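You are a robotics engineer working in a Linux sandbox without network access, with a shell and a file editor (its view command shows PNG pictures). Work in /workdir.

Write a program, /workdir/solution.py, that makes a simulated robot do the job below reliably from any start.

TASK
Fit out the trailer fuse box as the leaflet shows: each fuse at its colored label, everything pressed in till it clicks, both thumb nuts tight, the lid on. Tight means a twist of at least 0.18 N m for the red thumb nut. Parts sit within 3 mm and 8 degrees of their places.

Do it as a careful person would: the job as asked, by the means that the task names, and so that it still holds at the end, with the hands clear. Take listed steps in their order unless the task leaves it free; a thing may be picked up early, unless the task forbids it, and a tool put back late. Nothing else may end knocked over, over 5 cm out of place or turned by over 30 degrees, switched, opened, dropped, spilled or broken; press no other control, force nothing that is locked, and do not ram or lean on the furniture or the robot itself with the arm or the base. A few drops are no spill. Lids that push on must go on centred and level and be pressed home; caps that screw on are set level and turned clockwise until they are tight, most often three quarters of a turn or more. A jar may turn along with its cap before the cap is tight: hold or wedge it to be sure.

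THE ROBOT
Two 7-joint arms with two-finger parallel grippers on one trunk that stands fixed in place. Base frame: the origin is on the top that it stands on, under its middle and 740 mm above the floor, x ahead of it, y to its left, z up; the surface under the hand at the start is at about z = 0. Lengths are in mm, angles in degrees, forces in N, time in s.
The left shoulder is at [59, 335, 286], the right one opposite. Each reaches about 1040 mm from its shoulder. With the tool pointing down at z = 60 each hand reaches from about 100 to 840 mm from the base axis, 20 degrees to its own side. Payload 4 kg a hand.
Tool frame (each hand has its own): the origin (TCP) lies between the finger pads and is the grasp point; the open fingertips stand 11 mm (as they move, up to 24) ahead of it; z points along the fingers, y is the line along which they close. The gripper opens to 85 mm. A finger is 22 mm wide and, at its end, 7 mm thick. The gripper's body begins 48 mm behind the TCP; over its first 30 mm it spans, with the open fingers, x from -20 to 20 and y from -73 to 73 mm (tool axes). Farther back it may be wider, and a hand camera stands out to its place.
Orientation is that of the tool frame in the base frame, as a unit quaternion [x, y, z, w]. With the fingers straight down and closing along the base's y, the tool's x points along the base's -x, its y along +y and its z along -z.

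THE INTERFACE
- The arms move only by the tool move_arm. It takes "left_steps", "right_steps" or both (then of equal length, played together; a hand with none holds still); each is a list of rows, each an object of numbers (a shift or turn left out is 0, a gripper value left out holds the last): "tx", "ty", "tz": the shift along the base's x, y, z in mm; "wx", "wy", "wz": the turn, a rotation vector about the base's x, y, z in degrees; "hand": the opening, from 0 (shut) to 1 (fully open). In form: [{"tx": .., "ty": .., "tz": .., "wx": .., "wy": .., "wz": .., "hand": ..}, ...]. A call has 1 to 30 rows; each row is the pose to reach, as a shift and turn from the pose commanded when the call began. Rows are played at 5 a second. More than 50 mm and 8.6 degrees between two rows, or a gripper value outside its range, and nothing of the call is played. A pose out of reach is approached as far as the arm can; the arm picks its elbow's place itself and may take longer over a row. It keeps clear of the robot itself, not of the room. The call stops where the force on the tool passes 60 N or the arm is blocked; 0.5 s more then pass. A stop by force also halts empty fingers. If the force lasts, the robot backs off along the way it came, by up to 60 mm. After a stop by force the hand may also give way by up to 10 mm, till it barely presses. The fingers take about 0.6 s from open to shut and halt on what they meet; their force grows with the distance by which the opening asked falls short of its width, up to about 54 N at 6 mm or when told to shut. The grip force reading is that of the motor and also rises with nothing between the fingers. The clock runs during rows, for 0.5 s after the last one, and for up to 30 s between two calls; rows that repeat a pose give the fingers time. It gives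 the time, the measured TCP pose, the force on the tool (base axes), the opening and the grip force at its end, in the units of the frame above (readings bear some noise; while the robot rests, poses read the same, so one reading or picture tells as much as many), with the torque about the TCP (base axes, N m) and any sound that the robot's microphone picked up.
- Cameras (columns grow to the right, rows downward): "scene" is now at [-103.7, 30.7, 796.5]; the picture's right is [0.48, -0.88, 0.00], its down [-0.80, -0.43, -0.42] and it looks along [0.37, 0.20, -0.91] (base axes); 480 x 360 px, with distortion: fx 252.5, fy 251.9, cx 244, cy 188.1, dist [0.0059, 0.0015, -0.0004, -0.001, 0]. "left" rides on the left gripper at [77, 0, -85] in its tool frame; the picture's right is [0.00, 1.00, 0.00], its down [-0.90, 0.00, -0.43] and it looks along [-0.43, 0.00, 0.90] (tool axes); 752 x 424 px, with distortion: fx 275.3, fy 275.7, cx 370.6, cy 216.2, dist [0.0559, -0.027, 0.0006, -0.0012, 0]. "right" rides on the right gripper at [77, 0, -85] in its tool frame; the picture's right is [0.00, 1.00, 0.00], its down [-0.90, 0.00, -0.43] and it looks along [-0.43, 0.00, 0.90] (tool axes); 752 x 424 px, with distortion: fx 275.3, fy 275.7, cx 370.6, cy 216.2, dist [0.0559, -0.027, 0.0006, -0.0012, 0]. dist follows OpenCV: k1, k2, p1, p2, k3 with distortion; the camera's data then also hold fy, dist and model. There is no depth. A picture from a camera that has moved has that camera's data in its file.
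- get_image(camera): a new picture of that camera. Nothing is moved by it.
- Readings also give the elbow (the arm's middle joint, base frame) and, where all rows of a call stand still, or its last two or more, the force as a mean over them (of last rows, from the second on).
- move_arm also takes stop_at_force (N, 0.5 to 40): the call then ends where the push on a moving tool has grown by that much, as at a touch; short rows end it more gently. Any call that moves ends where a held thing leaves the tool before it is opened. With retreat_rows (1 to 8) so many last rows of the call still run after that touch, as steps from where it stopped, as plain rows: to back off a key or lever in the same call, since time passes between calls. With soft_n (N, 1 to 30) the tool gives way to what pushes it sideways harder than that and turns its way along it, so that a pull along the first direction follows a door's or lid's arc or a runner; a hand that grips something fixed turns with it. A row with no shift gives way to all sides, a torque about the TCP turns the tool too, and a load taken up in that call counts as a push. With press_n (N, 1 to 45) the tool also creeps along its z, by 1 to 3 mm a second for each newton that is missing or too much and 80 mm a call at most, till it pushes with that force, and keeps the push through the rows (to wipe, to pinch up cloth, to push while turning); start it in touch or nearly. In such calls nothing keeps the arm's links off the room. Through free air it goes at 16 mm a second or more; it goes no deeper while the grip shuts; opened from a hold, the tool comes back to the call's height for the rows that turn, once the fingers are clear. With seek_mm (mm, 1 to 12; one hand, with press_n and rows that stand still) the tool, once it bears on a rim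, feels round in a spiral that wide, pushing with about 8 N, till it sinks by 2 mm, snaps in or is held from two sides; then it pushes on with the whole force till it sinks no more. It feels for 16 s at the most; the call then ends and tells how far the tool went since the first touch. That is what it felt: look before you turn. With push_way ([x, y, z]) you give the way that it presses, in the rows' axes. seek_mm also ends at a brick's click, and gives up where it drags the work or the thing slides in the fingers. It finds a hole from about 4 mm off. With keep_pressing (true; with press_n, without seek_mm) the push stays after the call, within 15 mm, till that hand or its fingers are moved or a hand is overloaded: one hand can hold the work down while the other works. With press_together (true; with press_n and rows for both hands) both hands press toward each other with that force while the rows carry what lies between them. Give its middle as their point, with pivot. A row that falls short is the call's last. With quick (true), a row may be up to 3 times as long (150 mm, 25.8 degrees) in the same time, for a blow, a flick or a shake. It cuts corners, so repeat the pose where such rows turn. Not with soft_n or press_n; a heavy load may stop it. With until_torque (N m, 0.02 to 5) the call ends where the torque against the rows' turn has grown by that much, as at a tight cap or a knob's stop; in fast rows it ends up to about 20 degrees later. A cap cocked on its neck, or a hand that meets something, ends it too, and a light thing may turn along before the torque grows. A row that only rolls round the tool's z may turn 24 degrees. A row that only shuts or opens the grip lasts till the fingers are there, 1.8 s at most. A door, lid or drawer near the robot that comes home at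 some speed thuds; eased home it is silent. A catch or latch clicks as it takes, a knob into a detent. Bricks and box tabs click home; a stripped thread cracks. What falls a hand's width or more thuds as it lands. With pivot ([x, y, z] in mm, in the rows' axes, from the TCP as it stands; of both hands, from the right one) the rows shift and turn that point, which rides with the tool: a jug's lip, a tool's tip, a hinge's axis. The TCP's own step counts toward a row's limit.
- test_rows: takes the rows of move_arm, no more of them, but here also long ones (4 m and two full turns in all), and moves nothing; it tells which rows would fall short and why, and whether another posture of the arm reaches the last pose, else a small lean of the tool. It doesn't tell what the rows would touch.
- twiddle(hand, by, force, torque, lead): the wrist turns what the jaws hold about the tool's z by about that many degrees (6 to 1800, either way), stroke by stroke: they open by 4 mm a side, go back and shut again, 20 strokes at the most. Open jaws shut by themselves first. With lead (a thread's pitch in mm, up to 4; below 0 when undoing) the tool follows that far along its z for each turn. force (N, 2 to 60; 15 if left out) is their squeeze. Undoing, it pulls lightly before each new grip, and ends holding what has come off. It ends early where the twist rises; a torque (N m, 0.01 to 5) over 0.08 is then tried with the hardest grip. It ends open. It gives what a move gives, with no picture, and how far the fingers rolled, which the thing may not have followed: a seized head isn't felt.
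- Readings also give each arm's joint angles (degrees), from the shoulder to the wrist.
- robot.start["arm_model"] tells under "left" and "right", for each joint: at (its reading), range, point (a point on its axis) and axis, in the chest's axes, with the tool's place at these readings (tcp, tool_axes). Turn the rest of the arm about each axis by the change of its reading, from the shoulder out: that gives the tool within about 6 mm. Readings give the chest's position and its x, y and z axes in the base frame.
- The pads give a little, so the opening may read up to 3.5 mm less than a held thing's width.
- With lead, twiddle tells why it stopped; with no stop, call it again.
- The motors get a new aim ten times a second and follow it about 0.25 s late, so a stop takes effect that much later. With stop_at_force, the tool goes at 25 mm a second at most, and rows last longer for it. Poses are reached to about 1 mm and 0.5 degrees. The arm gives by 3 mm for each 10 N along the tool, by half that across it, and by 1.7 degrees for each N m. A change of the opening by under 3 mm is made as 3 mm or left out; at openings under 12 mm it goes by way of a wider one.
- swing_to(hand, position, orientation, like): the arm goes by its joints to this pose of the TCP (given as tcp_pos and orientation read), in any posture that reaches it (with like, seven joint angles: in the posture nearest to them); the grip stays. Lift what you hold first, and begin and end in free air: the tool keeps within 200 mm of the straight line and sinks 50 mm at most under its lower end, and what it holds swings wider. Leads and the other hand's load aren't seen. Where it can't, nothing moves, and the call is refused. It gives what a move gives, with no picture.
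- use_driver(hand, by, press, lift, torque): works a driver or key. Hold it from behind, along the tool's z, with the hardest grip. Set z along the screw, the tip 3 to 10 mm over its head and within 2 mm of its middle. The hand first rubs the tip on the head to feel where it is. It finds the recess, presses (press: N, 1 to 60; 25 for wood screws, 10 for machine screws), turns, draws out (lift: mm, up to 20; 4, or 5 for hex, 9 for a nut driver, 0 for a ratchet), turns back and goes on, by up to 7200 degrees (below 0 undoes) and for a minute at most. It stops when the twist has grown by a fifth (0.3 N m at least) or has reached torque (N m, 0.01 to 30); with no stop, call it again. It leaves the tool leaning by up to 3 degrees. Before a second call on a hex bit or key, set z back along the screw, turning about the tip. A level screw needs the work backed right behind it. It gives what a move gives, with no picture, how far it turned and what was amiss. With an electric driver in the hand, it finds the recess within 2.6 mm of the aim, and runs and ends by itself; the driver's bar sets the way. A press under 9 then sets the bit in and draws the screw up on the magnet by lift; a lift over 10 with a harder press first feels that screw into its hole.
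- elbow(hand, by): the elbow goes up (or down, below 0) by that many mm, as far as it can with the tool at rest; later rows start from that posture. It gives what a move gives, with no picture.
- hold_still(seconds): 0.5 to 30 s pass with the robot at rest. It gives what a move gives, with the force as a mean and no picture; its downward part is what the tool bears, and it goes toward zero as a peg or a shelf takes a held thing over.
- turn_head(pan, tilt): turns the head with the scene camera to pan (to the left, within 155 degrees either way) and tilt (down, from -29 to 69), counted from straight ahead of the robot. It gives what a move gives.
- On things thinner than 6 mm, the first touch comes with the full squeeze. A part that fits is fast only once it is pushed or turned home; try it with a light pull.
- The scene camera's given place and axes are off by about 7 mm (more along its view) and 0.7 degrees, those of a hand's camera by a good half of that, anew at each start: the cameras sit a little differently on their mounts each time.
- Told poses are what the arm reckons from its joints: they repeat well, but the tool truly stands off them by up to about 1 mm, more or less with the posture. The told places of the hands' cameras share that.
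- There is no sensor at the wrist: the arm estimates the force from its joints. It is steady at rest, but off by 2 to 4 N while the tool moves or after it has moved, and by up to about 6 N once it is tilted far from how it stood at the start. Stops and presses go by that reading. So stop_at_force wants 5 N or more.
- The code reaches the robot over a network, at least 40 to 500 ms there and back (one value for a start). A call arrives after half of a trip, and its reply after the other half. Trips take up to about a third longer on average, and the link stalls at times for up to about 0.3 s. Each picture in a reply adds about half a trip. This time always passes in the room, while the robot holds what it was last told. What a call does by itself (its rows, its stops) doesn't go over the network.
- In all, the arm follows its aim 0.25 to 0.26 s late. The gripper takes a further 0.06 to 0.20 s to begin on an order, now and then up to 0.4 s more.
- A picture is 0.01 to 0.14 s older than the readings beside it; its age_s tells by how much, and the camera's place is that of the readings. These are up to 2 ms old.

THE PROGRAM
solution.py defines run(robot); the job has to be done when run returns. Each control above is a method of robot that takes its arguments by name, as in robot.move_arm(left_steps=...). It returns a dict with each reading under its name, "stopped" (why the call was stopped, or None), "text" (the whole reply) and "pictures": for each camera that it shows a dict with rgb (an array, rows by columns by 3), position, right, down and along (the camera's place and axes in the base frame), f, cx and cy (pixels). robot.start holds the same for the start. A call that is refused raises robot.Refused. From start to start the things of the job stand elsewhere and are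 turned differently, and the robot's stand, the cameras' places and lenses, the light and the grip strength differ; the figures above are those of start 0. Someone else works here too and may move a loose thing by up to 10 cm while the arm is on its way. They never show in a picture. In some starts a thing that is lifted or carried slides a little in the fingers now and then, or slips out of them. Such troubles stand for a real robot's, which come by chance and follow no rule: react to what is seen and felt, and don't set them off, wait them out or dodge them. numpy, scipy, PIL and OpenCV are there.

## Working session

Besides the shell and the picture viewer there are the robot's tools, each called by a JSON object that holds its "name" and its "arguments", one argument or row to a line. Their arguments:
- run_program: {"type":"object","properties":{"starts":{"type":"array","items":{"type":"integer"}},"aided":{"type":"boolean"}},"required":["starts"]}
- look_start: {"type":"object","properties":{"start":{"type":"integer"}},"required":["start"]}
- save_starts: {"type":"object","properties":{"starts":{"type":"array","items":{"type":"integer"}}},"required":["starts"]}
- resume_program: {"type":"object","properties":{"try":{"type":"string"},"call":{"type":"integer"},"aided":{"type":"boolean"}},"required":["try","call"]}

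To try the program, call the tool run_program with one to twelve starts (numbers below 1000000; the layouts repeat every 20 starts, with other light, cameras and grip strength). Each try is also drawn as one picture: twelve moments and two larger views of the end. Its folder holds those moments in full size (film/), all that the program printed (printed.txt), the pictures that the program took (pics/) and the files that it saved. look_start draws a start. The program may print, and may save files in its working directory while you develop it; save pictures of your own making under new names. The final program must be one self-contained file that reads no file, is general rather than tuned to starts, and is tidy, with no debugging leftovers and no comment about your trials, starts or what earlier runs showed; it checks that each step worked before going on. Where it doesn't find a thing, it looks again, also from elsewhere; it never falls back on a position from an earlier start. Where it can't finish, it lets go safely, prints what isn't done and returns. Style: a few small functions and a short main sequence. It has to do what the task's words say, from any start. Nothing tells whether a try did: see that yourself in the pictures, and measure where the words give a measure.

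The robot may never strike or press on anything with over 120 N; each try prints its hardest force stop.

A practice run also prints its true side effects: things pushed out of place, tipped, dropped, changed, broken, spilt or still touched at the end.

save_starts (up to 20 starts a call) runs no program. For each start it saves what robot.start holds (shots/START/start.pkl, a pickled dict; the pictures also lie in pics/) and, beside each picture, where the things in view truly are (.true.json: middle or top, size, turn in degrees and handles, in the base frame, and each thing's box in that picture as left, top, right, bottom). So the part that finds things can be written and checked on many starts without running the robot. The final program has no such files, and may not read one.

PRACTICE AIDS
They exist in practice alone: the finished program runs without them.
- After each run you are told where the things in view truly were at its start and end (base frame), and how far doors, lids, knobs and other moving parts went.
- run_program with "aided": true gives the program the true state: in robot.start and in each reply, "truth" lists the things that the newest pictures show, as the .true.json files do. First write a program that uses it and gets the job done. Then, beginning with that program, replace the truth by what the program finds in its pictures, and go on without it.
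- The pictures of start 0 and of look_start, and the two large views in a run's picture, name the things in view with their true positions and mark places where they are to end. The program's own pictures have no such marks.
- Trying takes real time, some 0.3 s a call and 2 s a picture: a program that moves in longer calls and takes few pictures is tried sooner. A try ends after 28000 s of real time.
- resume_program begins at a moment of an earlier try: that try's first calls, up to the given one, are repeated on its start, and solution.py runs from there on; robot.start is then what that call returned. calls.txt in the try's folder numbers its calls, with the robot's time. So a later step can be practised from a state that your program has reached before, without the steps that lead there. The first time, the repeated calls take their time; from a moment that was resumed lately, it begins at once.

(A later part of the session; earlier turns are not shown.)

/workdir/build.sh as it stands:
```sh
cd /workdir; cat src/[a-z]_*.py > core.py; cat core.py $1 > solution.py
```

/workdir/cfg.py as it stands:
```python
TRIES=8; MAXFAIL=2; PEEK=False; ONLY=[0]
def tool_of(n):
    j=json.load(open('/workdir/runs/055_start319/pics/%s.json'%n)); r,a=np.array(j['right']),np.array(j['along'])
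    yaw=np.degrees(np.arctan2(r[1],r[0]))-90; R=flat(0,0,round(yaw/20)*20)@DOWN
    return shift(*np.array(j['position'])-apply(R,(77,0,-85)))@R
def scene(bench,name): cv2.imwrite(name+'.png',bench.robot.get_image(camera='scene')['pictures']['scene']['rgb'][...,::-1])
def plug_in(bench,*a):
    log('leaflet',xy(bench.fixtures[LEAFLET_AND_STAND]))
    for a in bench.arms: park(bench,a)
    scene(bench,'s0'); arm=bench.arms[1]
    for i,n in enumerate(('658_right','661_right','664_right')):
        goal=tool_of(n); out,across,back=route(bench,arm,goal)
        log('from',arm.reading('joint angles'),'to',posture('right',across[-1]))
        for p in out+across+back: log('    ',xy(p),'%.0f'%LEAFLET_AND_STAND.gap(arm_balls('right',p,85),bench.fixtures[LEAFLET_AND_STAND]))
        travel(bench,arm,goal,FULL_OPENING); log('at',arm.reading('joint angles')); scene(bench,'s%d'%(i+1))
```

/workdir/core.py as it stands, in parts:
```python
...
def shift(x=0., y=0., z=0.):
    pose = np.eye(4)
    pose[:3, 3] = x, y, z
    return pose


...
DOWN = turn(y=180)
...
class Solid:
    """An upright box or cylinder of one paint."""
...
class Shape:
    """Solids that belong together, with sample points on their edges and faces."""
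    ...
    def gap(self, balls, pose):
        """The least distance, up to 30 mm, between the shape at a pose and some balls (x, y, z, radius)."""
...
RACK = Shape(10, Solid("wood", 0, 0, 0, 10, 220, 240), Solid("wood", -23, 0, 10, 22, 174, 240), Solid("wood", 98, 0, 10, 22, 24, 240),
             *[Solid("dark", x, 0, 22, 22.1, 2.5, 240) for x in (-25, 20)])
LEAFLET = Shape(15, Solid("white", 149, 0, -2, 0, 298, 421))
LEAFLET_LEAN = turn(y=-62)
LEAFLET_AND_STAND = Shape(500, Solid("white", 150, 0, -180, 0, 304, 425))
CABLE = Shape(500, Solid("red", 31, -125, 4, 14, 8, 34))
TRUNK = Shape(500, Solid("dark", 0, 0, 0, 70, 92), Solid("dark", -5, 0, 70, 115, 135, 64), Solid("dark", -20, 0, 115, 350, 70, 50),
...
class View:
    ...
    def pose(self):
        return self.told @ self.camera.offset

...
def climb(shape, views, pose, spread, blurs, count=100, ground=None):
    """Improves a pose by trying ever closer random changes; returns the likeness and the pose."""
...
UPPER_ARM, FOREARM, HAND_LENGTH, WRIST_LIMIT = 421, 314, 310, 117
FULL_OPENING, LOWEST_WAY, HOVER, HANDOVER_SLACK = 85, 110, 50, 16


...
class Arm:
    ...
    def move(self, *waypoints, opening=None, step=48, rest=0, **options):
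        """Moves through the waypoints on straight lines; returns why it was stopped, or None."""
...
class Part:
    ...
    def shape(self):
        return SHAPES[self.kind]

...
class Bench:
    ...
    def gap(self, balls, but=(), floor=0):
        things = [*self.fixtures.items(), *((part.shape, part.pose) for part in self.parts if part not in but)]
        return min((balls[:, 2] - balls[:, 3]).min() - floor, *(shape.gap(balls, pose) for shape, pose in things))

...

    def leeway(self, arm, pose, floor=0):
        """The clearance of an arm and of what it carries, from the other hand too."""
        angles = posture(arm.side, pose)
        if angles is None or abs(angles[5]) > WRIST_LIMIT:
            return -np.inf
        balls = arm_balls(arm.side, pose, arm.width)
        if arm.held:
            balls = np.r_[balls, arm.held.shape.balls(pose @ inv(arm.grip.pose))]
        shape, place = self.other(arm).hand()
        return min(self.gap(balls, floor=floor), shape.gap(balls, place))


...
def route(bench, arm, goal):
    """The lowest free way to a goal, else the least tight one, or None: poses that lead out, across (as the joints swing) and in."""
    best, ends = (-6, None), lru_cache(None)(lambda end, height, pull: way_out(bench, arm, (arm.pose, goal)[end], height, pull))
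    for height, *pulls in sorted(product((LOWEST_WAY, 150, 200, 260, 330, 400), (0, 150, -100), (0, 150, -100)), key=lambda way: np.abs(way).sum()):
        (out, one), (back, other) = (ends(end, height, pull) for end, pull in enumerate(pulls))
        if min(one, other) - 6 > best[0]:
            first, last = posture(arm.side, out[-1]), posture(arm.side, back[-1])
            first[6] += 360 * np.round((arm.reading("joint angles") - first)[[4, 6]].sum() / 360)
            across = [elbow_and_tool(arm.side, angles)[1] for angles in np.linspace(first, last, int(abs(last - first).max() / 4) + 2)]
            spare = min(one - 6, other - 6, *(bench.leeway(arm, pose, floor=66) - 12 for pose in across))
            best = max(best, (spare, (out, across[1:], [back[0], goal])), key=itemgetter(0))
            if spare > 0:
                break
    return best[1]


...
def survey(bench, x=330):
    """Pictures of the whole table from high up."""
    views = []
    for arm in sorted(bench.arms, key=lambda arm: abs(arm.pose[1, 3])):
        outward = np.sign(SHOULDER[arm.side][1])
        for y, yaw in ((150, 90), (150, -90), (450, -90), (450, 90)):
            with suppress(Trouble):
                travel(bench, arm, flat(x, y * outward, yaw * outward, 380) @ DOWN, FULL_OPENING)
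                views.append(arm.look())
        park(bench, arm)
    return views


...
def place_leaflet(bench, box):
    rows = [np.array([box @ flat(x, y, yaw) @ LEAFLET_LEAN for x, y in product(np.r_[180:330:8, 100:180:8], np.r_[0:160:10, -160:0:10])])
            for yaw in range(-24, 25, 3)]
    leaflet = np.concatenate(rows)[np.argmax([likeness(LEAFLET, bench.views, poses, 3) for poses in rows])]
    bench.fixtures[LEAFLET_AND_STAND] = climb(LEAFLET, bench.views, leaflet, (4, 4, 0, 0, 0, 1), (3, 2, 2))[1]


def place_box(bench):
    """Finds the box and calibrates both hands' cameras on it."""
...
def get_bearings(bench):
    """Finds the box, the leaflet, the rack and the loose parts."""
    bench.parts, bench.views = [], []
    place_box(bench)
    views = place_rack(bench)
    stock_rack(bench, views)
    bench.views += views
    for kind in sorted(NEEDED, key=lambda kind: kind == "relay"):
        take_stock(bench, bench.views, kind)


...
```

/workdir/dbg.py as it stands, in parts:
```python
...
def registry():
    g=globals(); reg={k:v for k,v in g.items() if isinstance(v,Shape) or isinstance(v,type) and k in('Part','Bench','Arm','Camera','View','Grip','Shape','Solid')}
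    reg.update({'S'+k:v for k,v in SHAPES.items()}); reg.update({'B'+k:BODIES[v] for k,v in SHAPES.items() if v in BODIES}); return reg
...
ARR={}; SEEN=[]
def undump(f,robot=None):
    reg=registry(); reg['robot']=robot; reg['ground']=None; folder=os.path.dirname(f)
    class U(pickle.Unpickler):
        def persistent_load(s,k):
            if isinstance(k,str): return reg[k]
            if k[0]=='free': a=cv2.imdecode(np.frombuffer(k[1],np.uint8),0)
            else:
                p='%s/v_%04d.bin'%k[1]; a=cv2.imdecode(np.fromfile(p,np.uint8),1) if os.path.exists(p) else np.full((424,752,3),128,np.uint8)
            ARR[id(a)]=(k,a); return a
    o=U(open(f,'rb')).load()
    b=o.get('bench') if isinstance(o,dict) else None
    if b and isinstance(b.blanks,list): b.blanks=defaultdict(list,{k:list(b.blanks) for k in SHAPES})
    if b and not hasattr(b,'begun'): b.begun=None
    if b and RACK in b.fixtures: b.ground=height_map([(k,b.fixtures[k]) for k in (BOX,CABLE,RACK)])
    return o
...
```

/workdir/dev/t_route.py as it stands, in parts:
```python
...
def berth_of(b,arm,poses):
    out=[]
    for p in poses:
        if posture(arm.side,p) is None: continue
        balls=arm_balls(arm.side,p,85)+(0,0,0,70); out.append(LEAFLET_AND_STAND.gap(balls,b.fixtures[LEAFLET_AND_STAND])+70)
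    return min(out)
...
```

View /workdir/tmp/m.png

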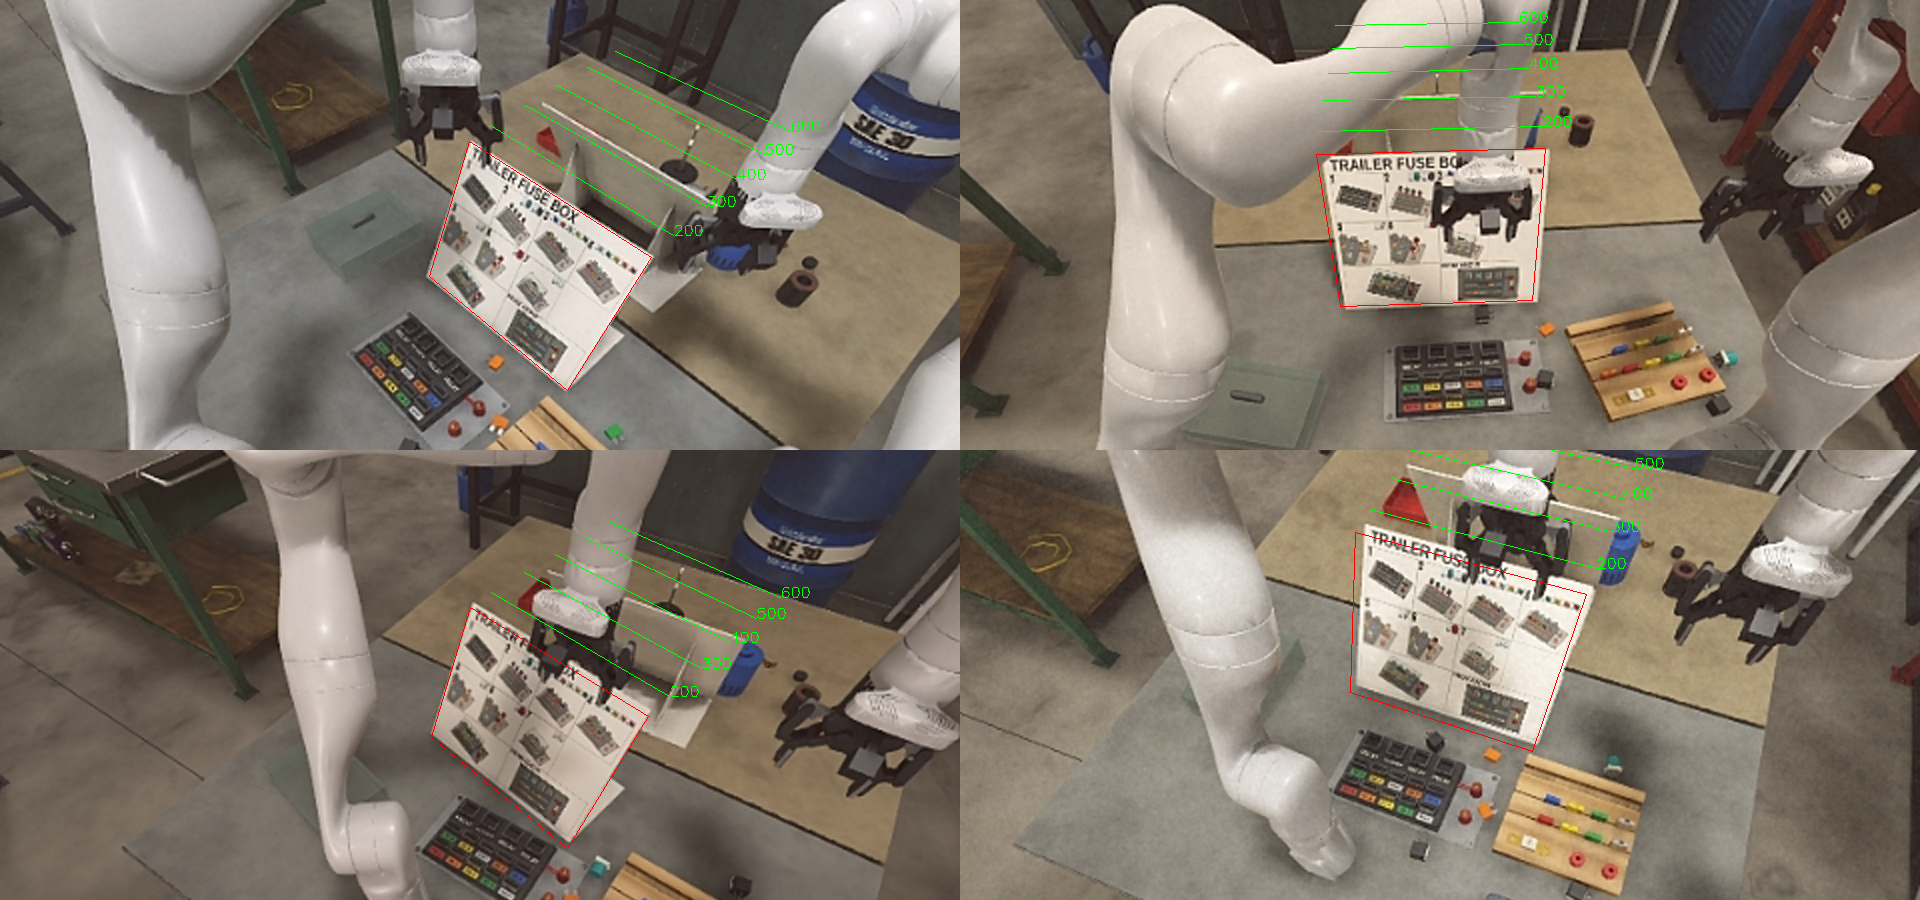

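```bash
cd /workdir && python - <<'E'
import re
def sub(f,a,b):
    s=open(f).read(); assert s.count(a)==1,(f,a,s.count(a)); open(f,'w').write(s.replace(a,b))
sub('src/a_geom.py','LEAFLET_AND_STAND = Shape(500, Solid("white", 150, 0, -180, 0, 304, 425))\n',
 'LEAFLET_STAND = Shape(500, Solid("white", 154, 0, -180, 0, 312, 425))\nREAR_STAND = Shape(500, Solid("white", 303, 0, 0, 275, 310, 425))\n')
sub('src/c_arm.py','FULL_OPENING, LOWEST_WAY, HOVER, HANDOVER_SLACK = 85, 110, 50, 16\n','FULL_OPENING, HOVER, HANDOVER_SLACK = 85, 50, 16\nLOWEST_WAY, SURVEY_HEIGHT, BERTH = 110, 380, 50\n')
sub('src/d_bench.py','''    def leeway(self, arm, pose, floor=0):
        """The clearance of an arm and of what it carries, from the other hand too."""
''','''    def leeway(self, arm, pose, swinging=False):
        """The clearance that an arm and what it carries have to spare, from the other hand too.

        A swing is less exact: it needs more, keeps above the things on the table and, where it can, gives the light stands a wide berth."""
''')
sub('src/d_bench.py','''        return min(self.gap(balls, floor=floor), shape.gap(balls, place))
''','''        spare = min(self.gap(balls, floor=66 * swinging), shape.gap(balls, place)) - (12 if swinging else 6)
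        stands = self.fixtures.keys() & {LEAFLET_STAND, REAR_STAND} if swinging else ()
        return min([spare] + [stand.gap(balls + (0, 0, 0, BERTH), self.fixtures[stand]) / 8 for stand in stands])
''')
sub('src/d_bench.py','if min(one, other) - 6 > best[0]:','if min(one, other) > best[0]:')
sub('src/d_bench.py','spare = min(one - 6, other - 6, *(bench.leeway(arm, pose, floor=66) - 12 for pose in across))','spare = min(one, other, *(bench.leeway(arm, pose, swinging=True) for pose in across))')
sub('src/e_find.py','yaw * outward, 380) @ DOWN','yaw * outward, SURVEY_HEIGHT) @ DOWN')
sub('src/e_find.py','''    bench.fixtures[LEAFLET_AND_STAND] = climb(LEAFLET, bench.views, leaflet, (4, 4, 0, 0, 0, 1), (3, 2, 2))[1]
''','''    leaflet = climb(LEAFLET, bench.views, leaflet, (4, 4, 0, 0, 0, 1), (3, 2, 2))[1]
    bench.fixtures.update({LEAFLET_STAND: leaflet, REAR_STAND: leaflet @ inv(LEAFLET_LEAN)})
''')
sub('src/e_find.py','''    bench.parts, bench.views = [], []
    place_box(bench)
''','''    bench.parts, bench.views = [], []
    for arm in bench.arms:
        arm.move(shift(z=max(1, SURVEY_HEIGHT - arm.pose[2, 3])) @ arm.pose)
    place_box(bench)
''')
sub('dbg.py',"def undump(f,robot=None):\n    reg=registry();","def undump(f,robot=None):\n    reg=registry(); reg['LEAFLET_AND_STAND']=LEAFLET_STAND;")
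sub('dbg.py',"    if b and RACK in b.fixtures:","    if b and LEAFLET_STAND in b.fixtures: b.fixtures[REAR_STAND]=b.fixtures[LEAFLET_STAND]@inv(LEAFLET_LEAN)\n    if b and RACK in b.fixtures:")
sub('dev/t_route.py',"out.append(LEAFLET_AND_STAND.gap(balls,b.fixtures[LEAFLET_AND_STAND])+70)","out.append(min(k.gap(balls,b.fixtures[k]) for k in (LEAFLET_STAND,REAR_STAND))+70)")
E
echo 'TRIES=8; MAXFAIL=2; PEEK=False' > cfg.py
cat src/[a-z]_*.py > core.py; grep -n "leeway\|LEAFLET_AND" core.py
(python dev/t_route.py runs/054_start30* > tmp/r_a.txt 2>&1 &  python dev/t_route.py runs/051_start* > tmp/r_b.txt 2>&1; wait); cat tmp/r_a.txt tmp/r_b.txt
```

```text
692:    def leeway(self, arm, pose, swinging=False):
709:    """Poses that back the tool out to a height, part of the way also toward the shoulder, and the least leeway between them."""
713:    return [first, last], min(bench.leeway(arm, between) for between in np.linspace(first, last, 6)[1:])
725:            spare = min(one, other, *(bench.leeway(arm, pose, swinging=True) for pose in across))
start300 n 81 none 0 cpu 10.1 <25: 0 <45: 0 high 8 [(45, 18, 'l', [465, -83, 112], [535, -57, 112], 330), (45, 18, 'l', [465, -83, 112], [535, -57, 112], 330)]
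start301 n 84 none 0 cpu 7.8 <25: 0 <45: 0 high 2 [(45, 21, 'r', [427, -110, 112], [446, -48, 112], 200), (48, 55, 'l', [290, 600, 330], [465, -83, 112], 200)]
start302 n 95 none 1 cpu 7.3 <25: 0 <45: 0 high 4 [(50, 19, 'r', [516, 24, 112], [532, -14, 112], 200), (51, 100, 'r', [397, 192, 105], [290, -600, 330], 330)]
start303 n 93 none 0 cpu 4.9 <25: 0 <45: 0 high 0 [(54, 100, 'l', [290, 600, 330], [360, -116, 104], 110), (57, 100, 'r', [344, 190, 102], [290, -600, 330], 330)]
start304 n 67 none 0 cpu 5.8 <25: 0 <45: 0 high 3 [(46, 16, 'r', [297, 296, 108], [455, 30, 112], 112), (46, 100, 'l', [219, 120, 103], [151, 624, 175], 175)]
start305 n 97 none 0 cpu 4.9 <25: 0 <45: 0 high 0 [(47, 55, 'r', [469, 94, 112], [290, -600, 330], 330), (53, 20, 'r', [592, -99, 112], [649, -120, 112], 112)]
start306 n 81 none 0 cpu 5.1 <25: 0 <45: 0 high 0 [(50, 32, 'r', [447, 77, 112], [494, 116, 112], 150), (51, 22, 'l', [548, -7, 112], [598, -16, 112], 200)]
start307 n 84 none 0 cpu 4.0 <25: 0 <45: 1 high 0 [(43, 37, 'r', [290, -600, 330], [534, -91, 79], 150), (49, 31, 'r', [443, 81, 112], [490, 121, 112], 150)]
start308 n 101 none 0 cpu 4.6 <25: 0 <45: 0 high 0 [(46, 46, 'r', [426, -202, 112], [484, -181, 112], 112), (51, 34, 'r', [344, -30, 106], [499, -225, 73], 110)]
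start309 n 84 none 0 cpu 3.5 <25: 0 <45: 1 high 0 [(42, 18, 'r', [520, -420, 112], [538, -394, 73], 200), (45, 100, 'l', [344, -209, 102], [290, 600, 330], 330)]
start131 n 86 none 0 cpu 4.1 <25: 0 <45: 0 high 0 [(57, 100, 'r', [344, 190, 102], [290, -600, 330], 330), (60, 23, 'r', [571, 11, 182], [660, -64, 112], 112)]
_start70 n 70 none 0 cpu 2.9 <25: 0 <45: 0 high 0 [(45, 44, 'r', [254, 300, 102], [414, -58, 104], 110), (45, 100, 'r', [368, -241, 108], [294, 220, 107], 110)]
_start72 n 74 none 0 cpu 3.2 <25: 0 <45: 0 high 0 [(54, 37, 'r', [492, -225, 112], [448, -278, 112], 150), (55, 37, 'r', [424, -213, 112], [492, -225, 112], 150)]
_start73 n 104 none 0 cpu 5.4 <25: 0 <45: 1 high 0 [(43, 42, 'r', [574, -483, 112], [514, -517, 112], 112), (45, 33, 'r', [290, -600, 330], [514, -448, 112], 150)]
_start74 n 86 none 0 cpu 4.0 <25: 0 <45: 0 high 0 [(48, 20, 'l', [522, -28, 112], [572, -37, 112], 150), (58, 17, 'l', [451, 107, 112], [511, 142, 112], 200)]
_start75 n 84 none 0 cpu 3.8 <25: 0 <45: 0 high 0 [(53, 84, 'r', [290, -600, 330], [426, 121, 88], 150), (54, 66, 'l', [455, -37, 112], [502, -76, 112], 150)]
_start76 n 81 none 0 cpu 3.8 <25: 0 <45: 0 high 0 [(54, 83, 'r', [303, 310, 102], [565, -47, 112], 200), (65, 89, 'l', [290, 600, 330], [440, 122, 112], 112)]
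_start77 n 95 none 0 cpu 3.8 <25: 0 <45: 0 high 0 [(47, 58, 'r', [439, -52, 112], [497, -31, 112], 112), (52, 46, 'r', [484, -105, 112], [478, -66, 95], 110)]
_start78 n 83 none 0 cpu 7.8 <25: 0 <45: 1 high 5 [(43, 100, 'l', [290, 600, 330], [116, -105, 112], 150), (47, 17, 'l', [526, -68, 112], [481, -15, 112], 330)]
_start79 n 91 none 0 cpu 10.7 <25: 0 <45: 1 high 8 [(44, 27, 'l', [386, 37, 112], [398, 6, 73], 110), (47, 30, 'l', [433, -2, 112], [386, 37, 112], 150)]
```

```bash
cd /workdir && mkdir -p old/src12 && cp src/*.py old/src12/ && sh build.sh "dbg.py cfg.py" && python -c "import ast;ast.parse(open('solution.py').read())"; cat ev
```

```text
#!/bin/sh
# ev RUNPREFIX : unusual events of a batch
for f in runs/$1*/log.txt; do echo "== $(dirname $f | cut -c6-) $(tail -1 $f)"; awk '/^STEP/{st=$2" "$3; n=0} /< peek/{pk=$0; sub(/.*\| err/,"err",pk); sub(/seat.*/,"",pk); n=0} /< press/{n++; if((($5=="False" && st!~/main|thumb/) || n>1) && (n<4||$5=="True")) {print st, (n==1?pk:""), $0}} / ! /&&!/travel|hand_over|confirm/{print st,$0} /> push_home|> survey|> drag/&&st!~/^-1/{print st,$0} /STOP/&&!/twidd.*twist|stop_at_force|left the tool/{print st,$0}' $f | sed 's/  */ /g; s/\[ /[/g; s/< press //; s/; the commanded.*//' | cut -c1-${W:-150} | uniq -c | sed 's/^ *1 //'; done
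```

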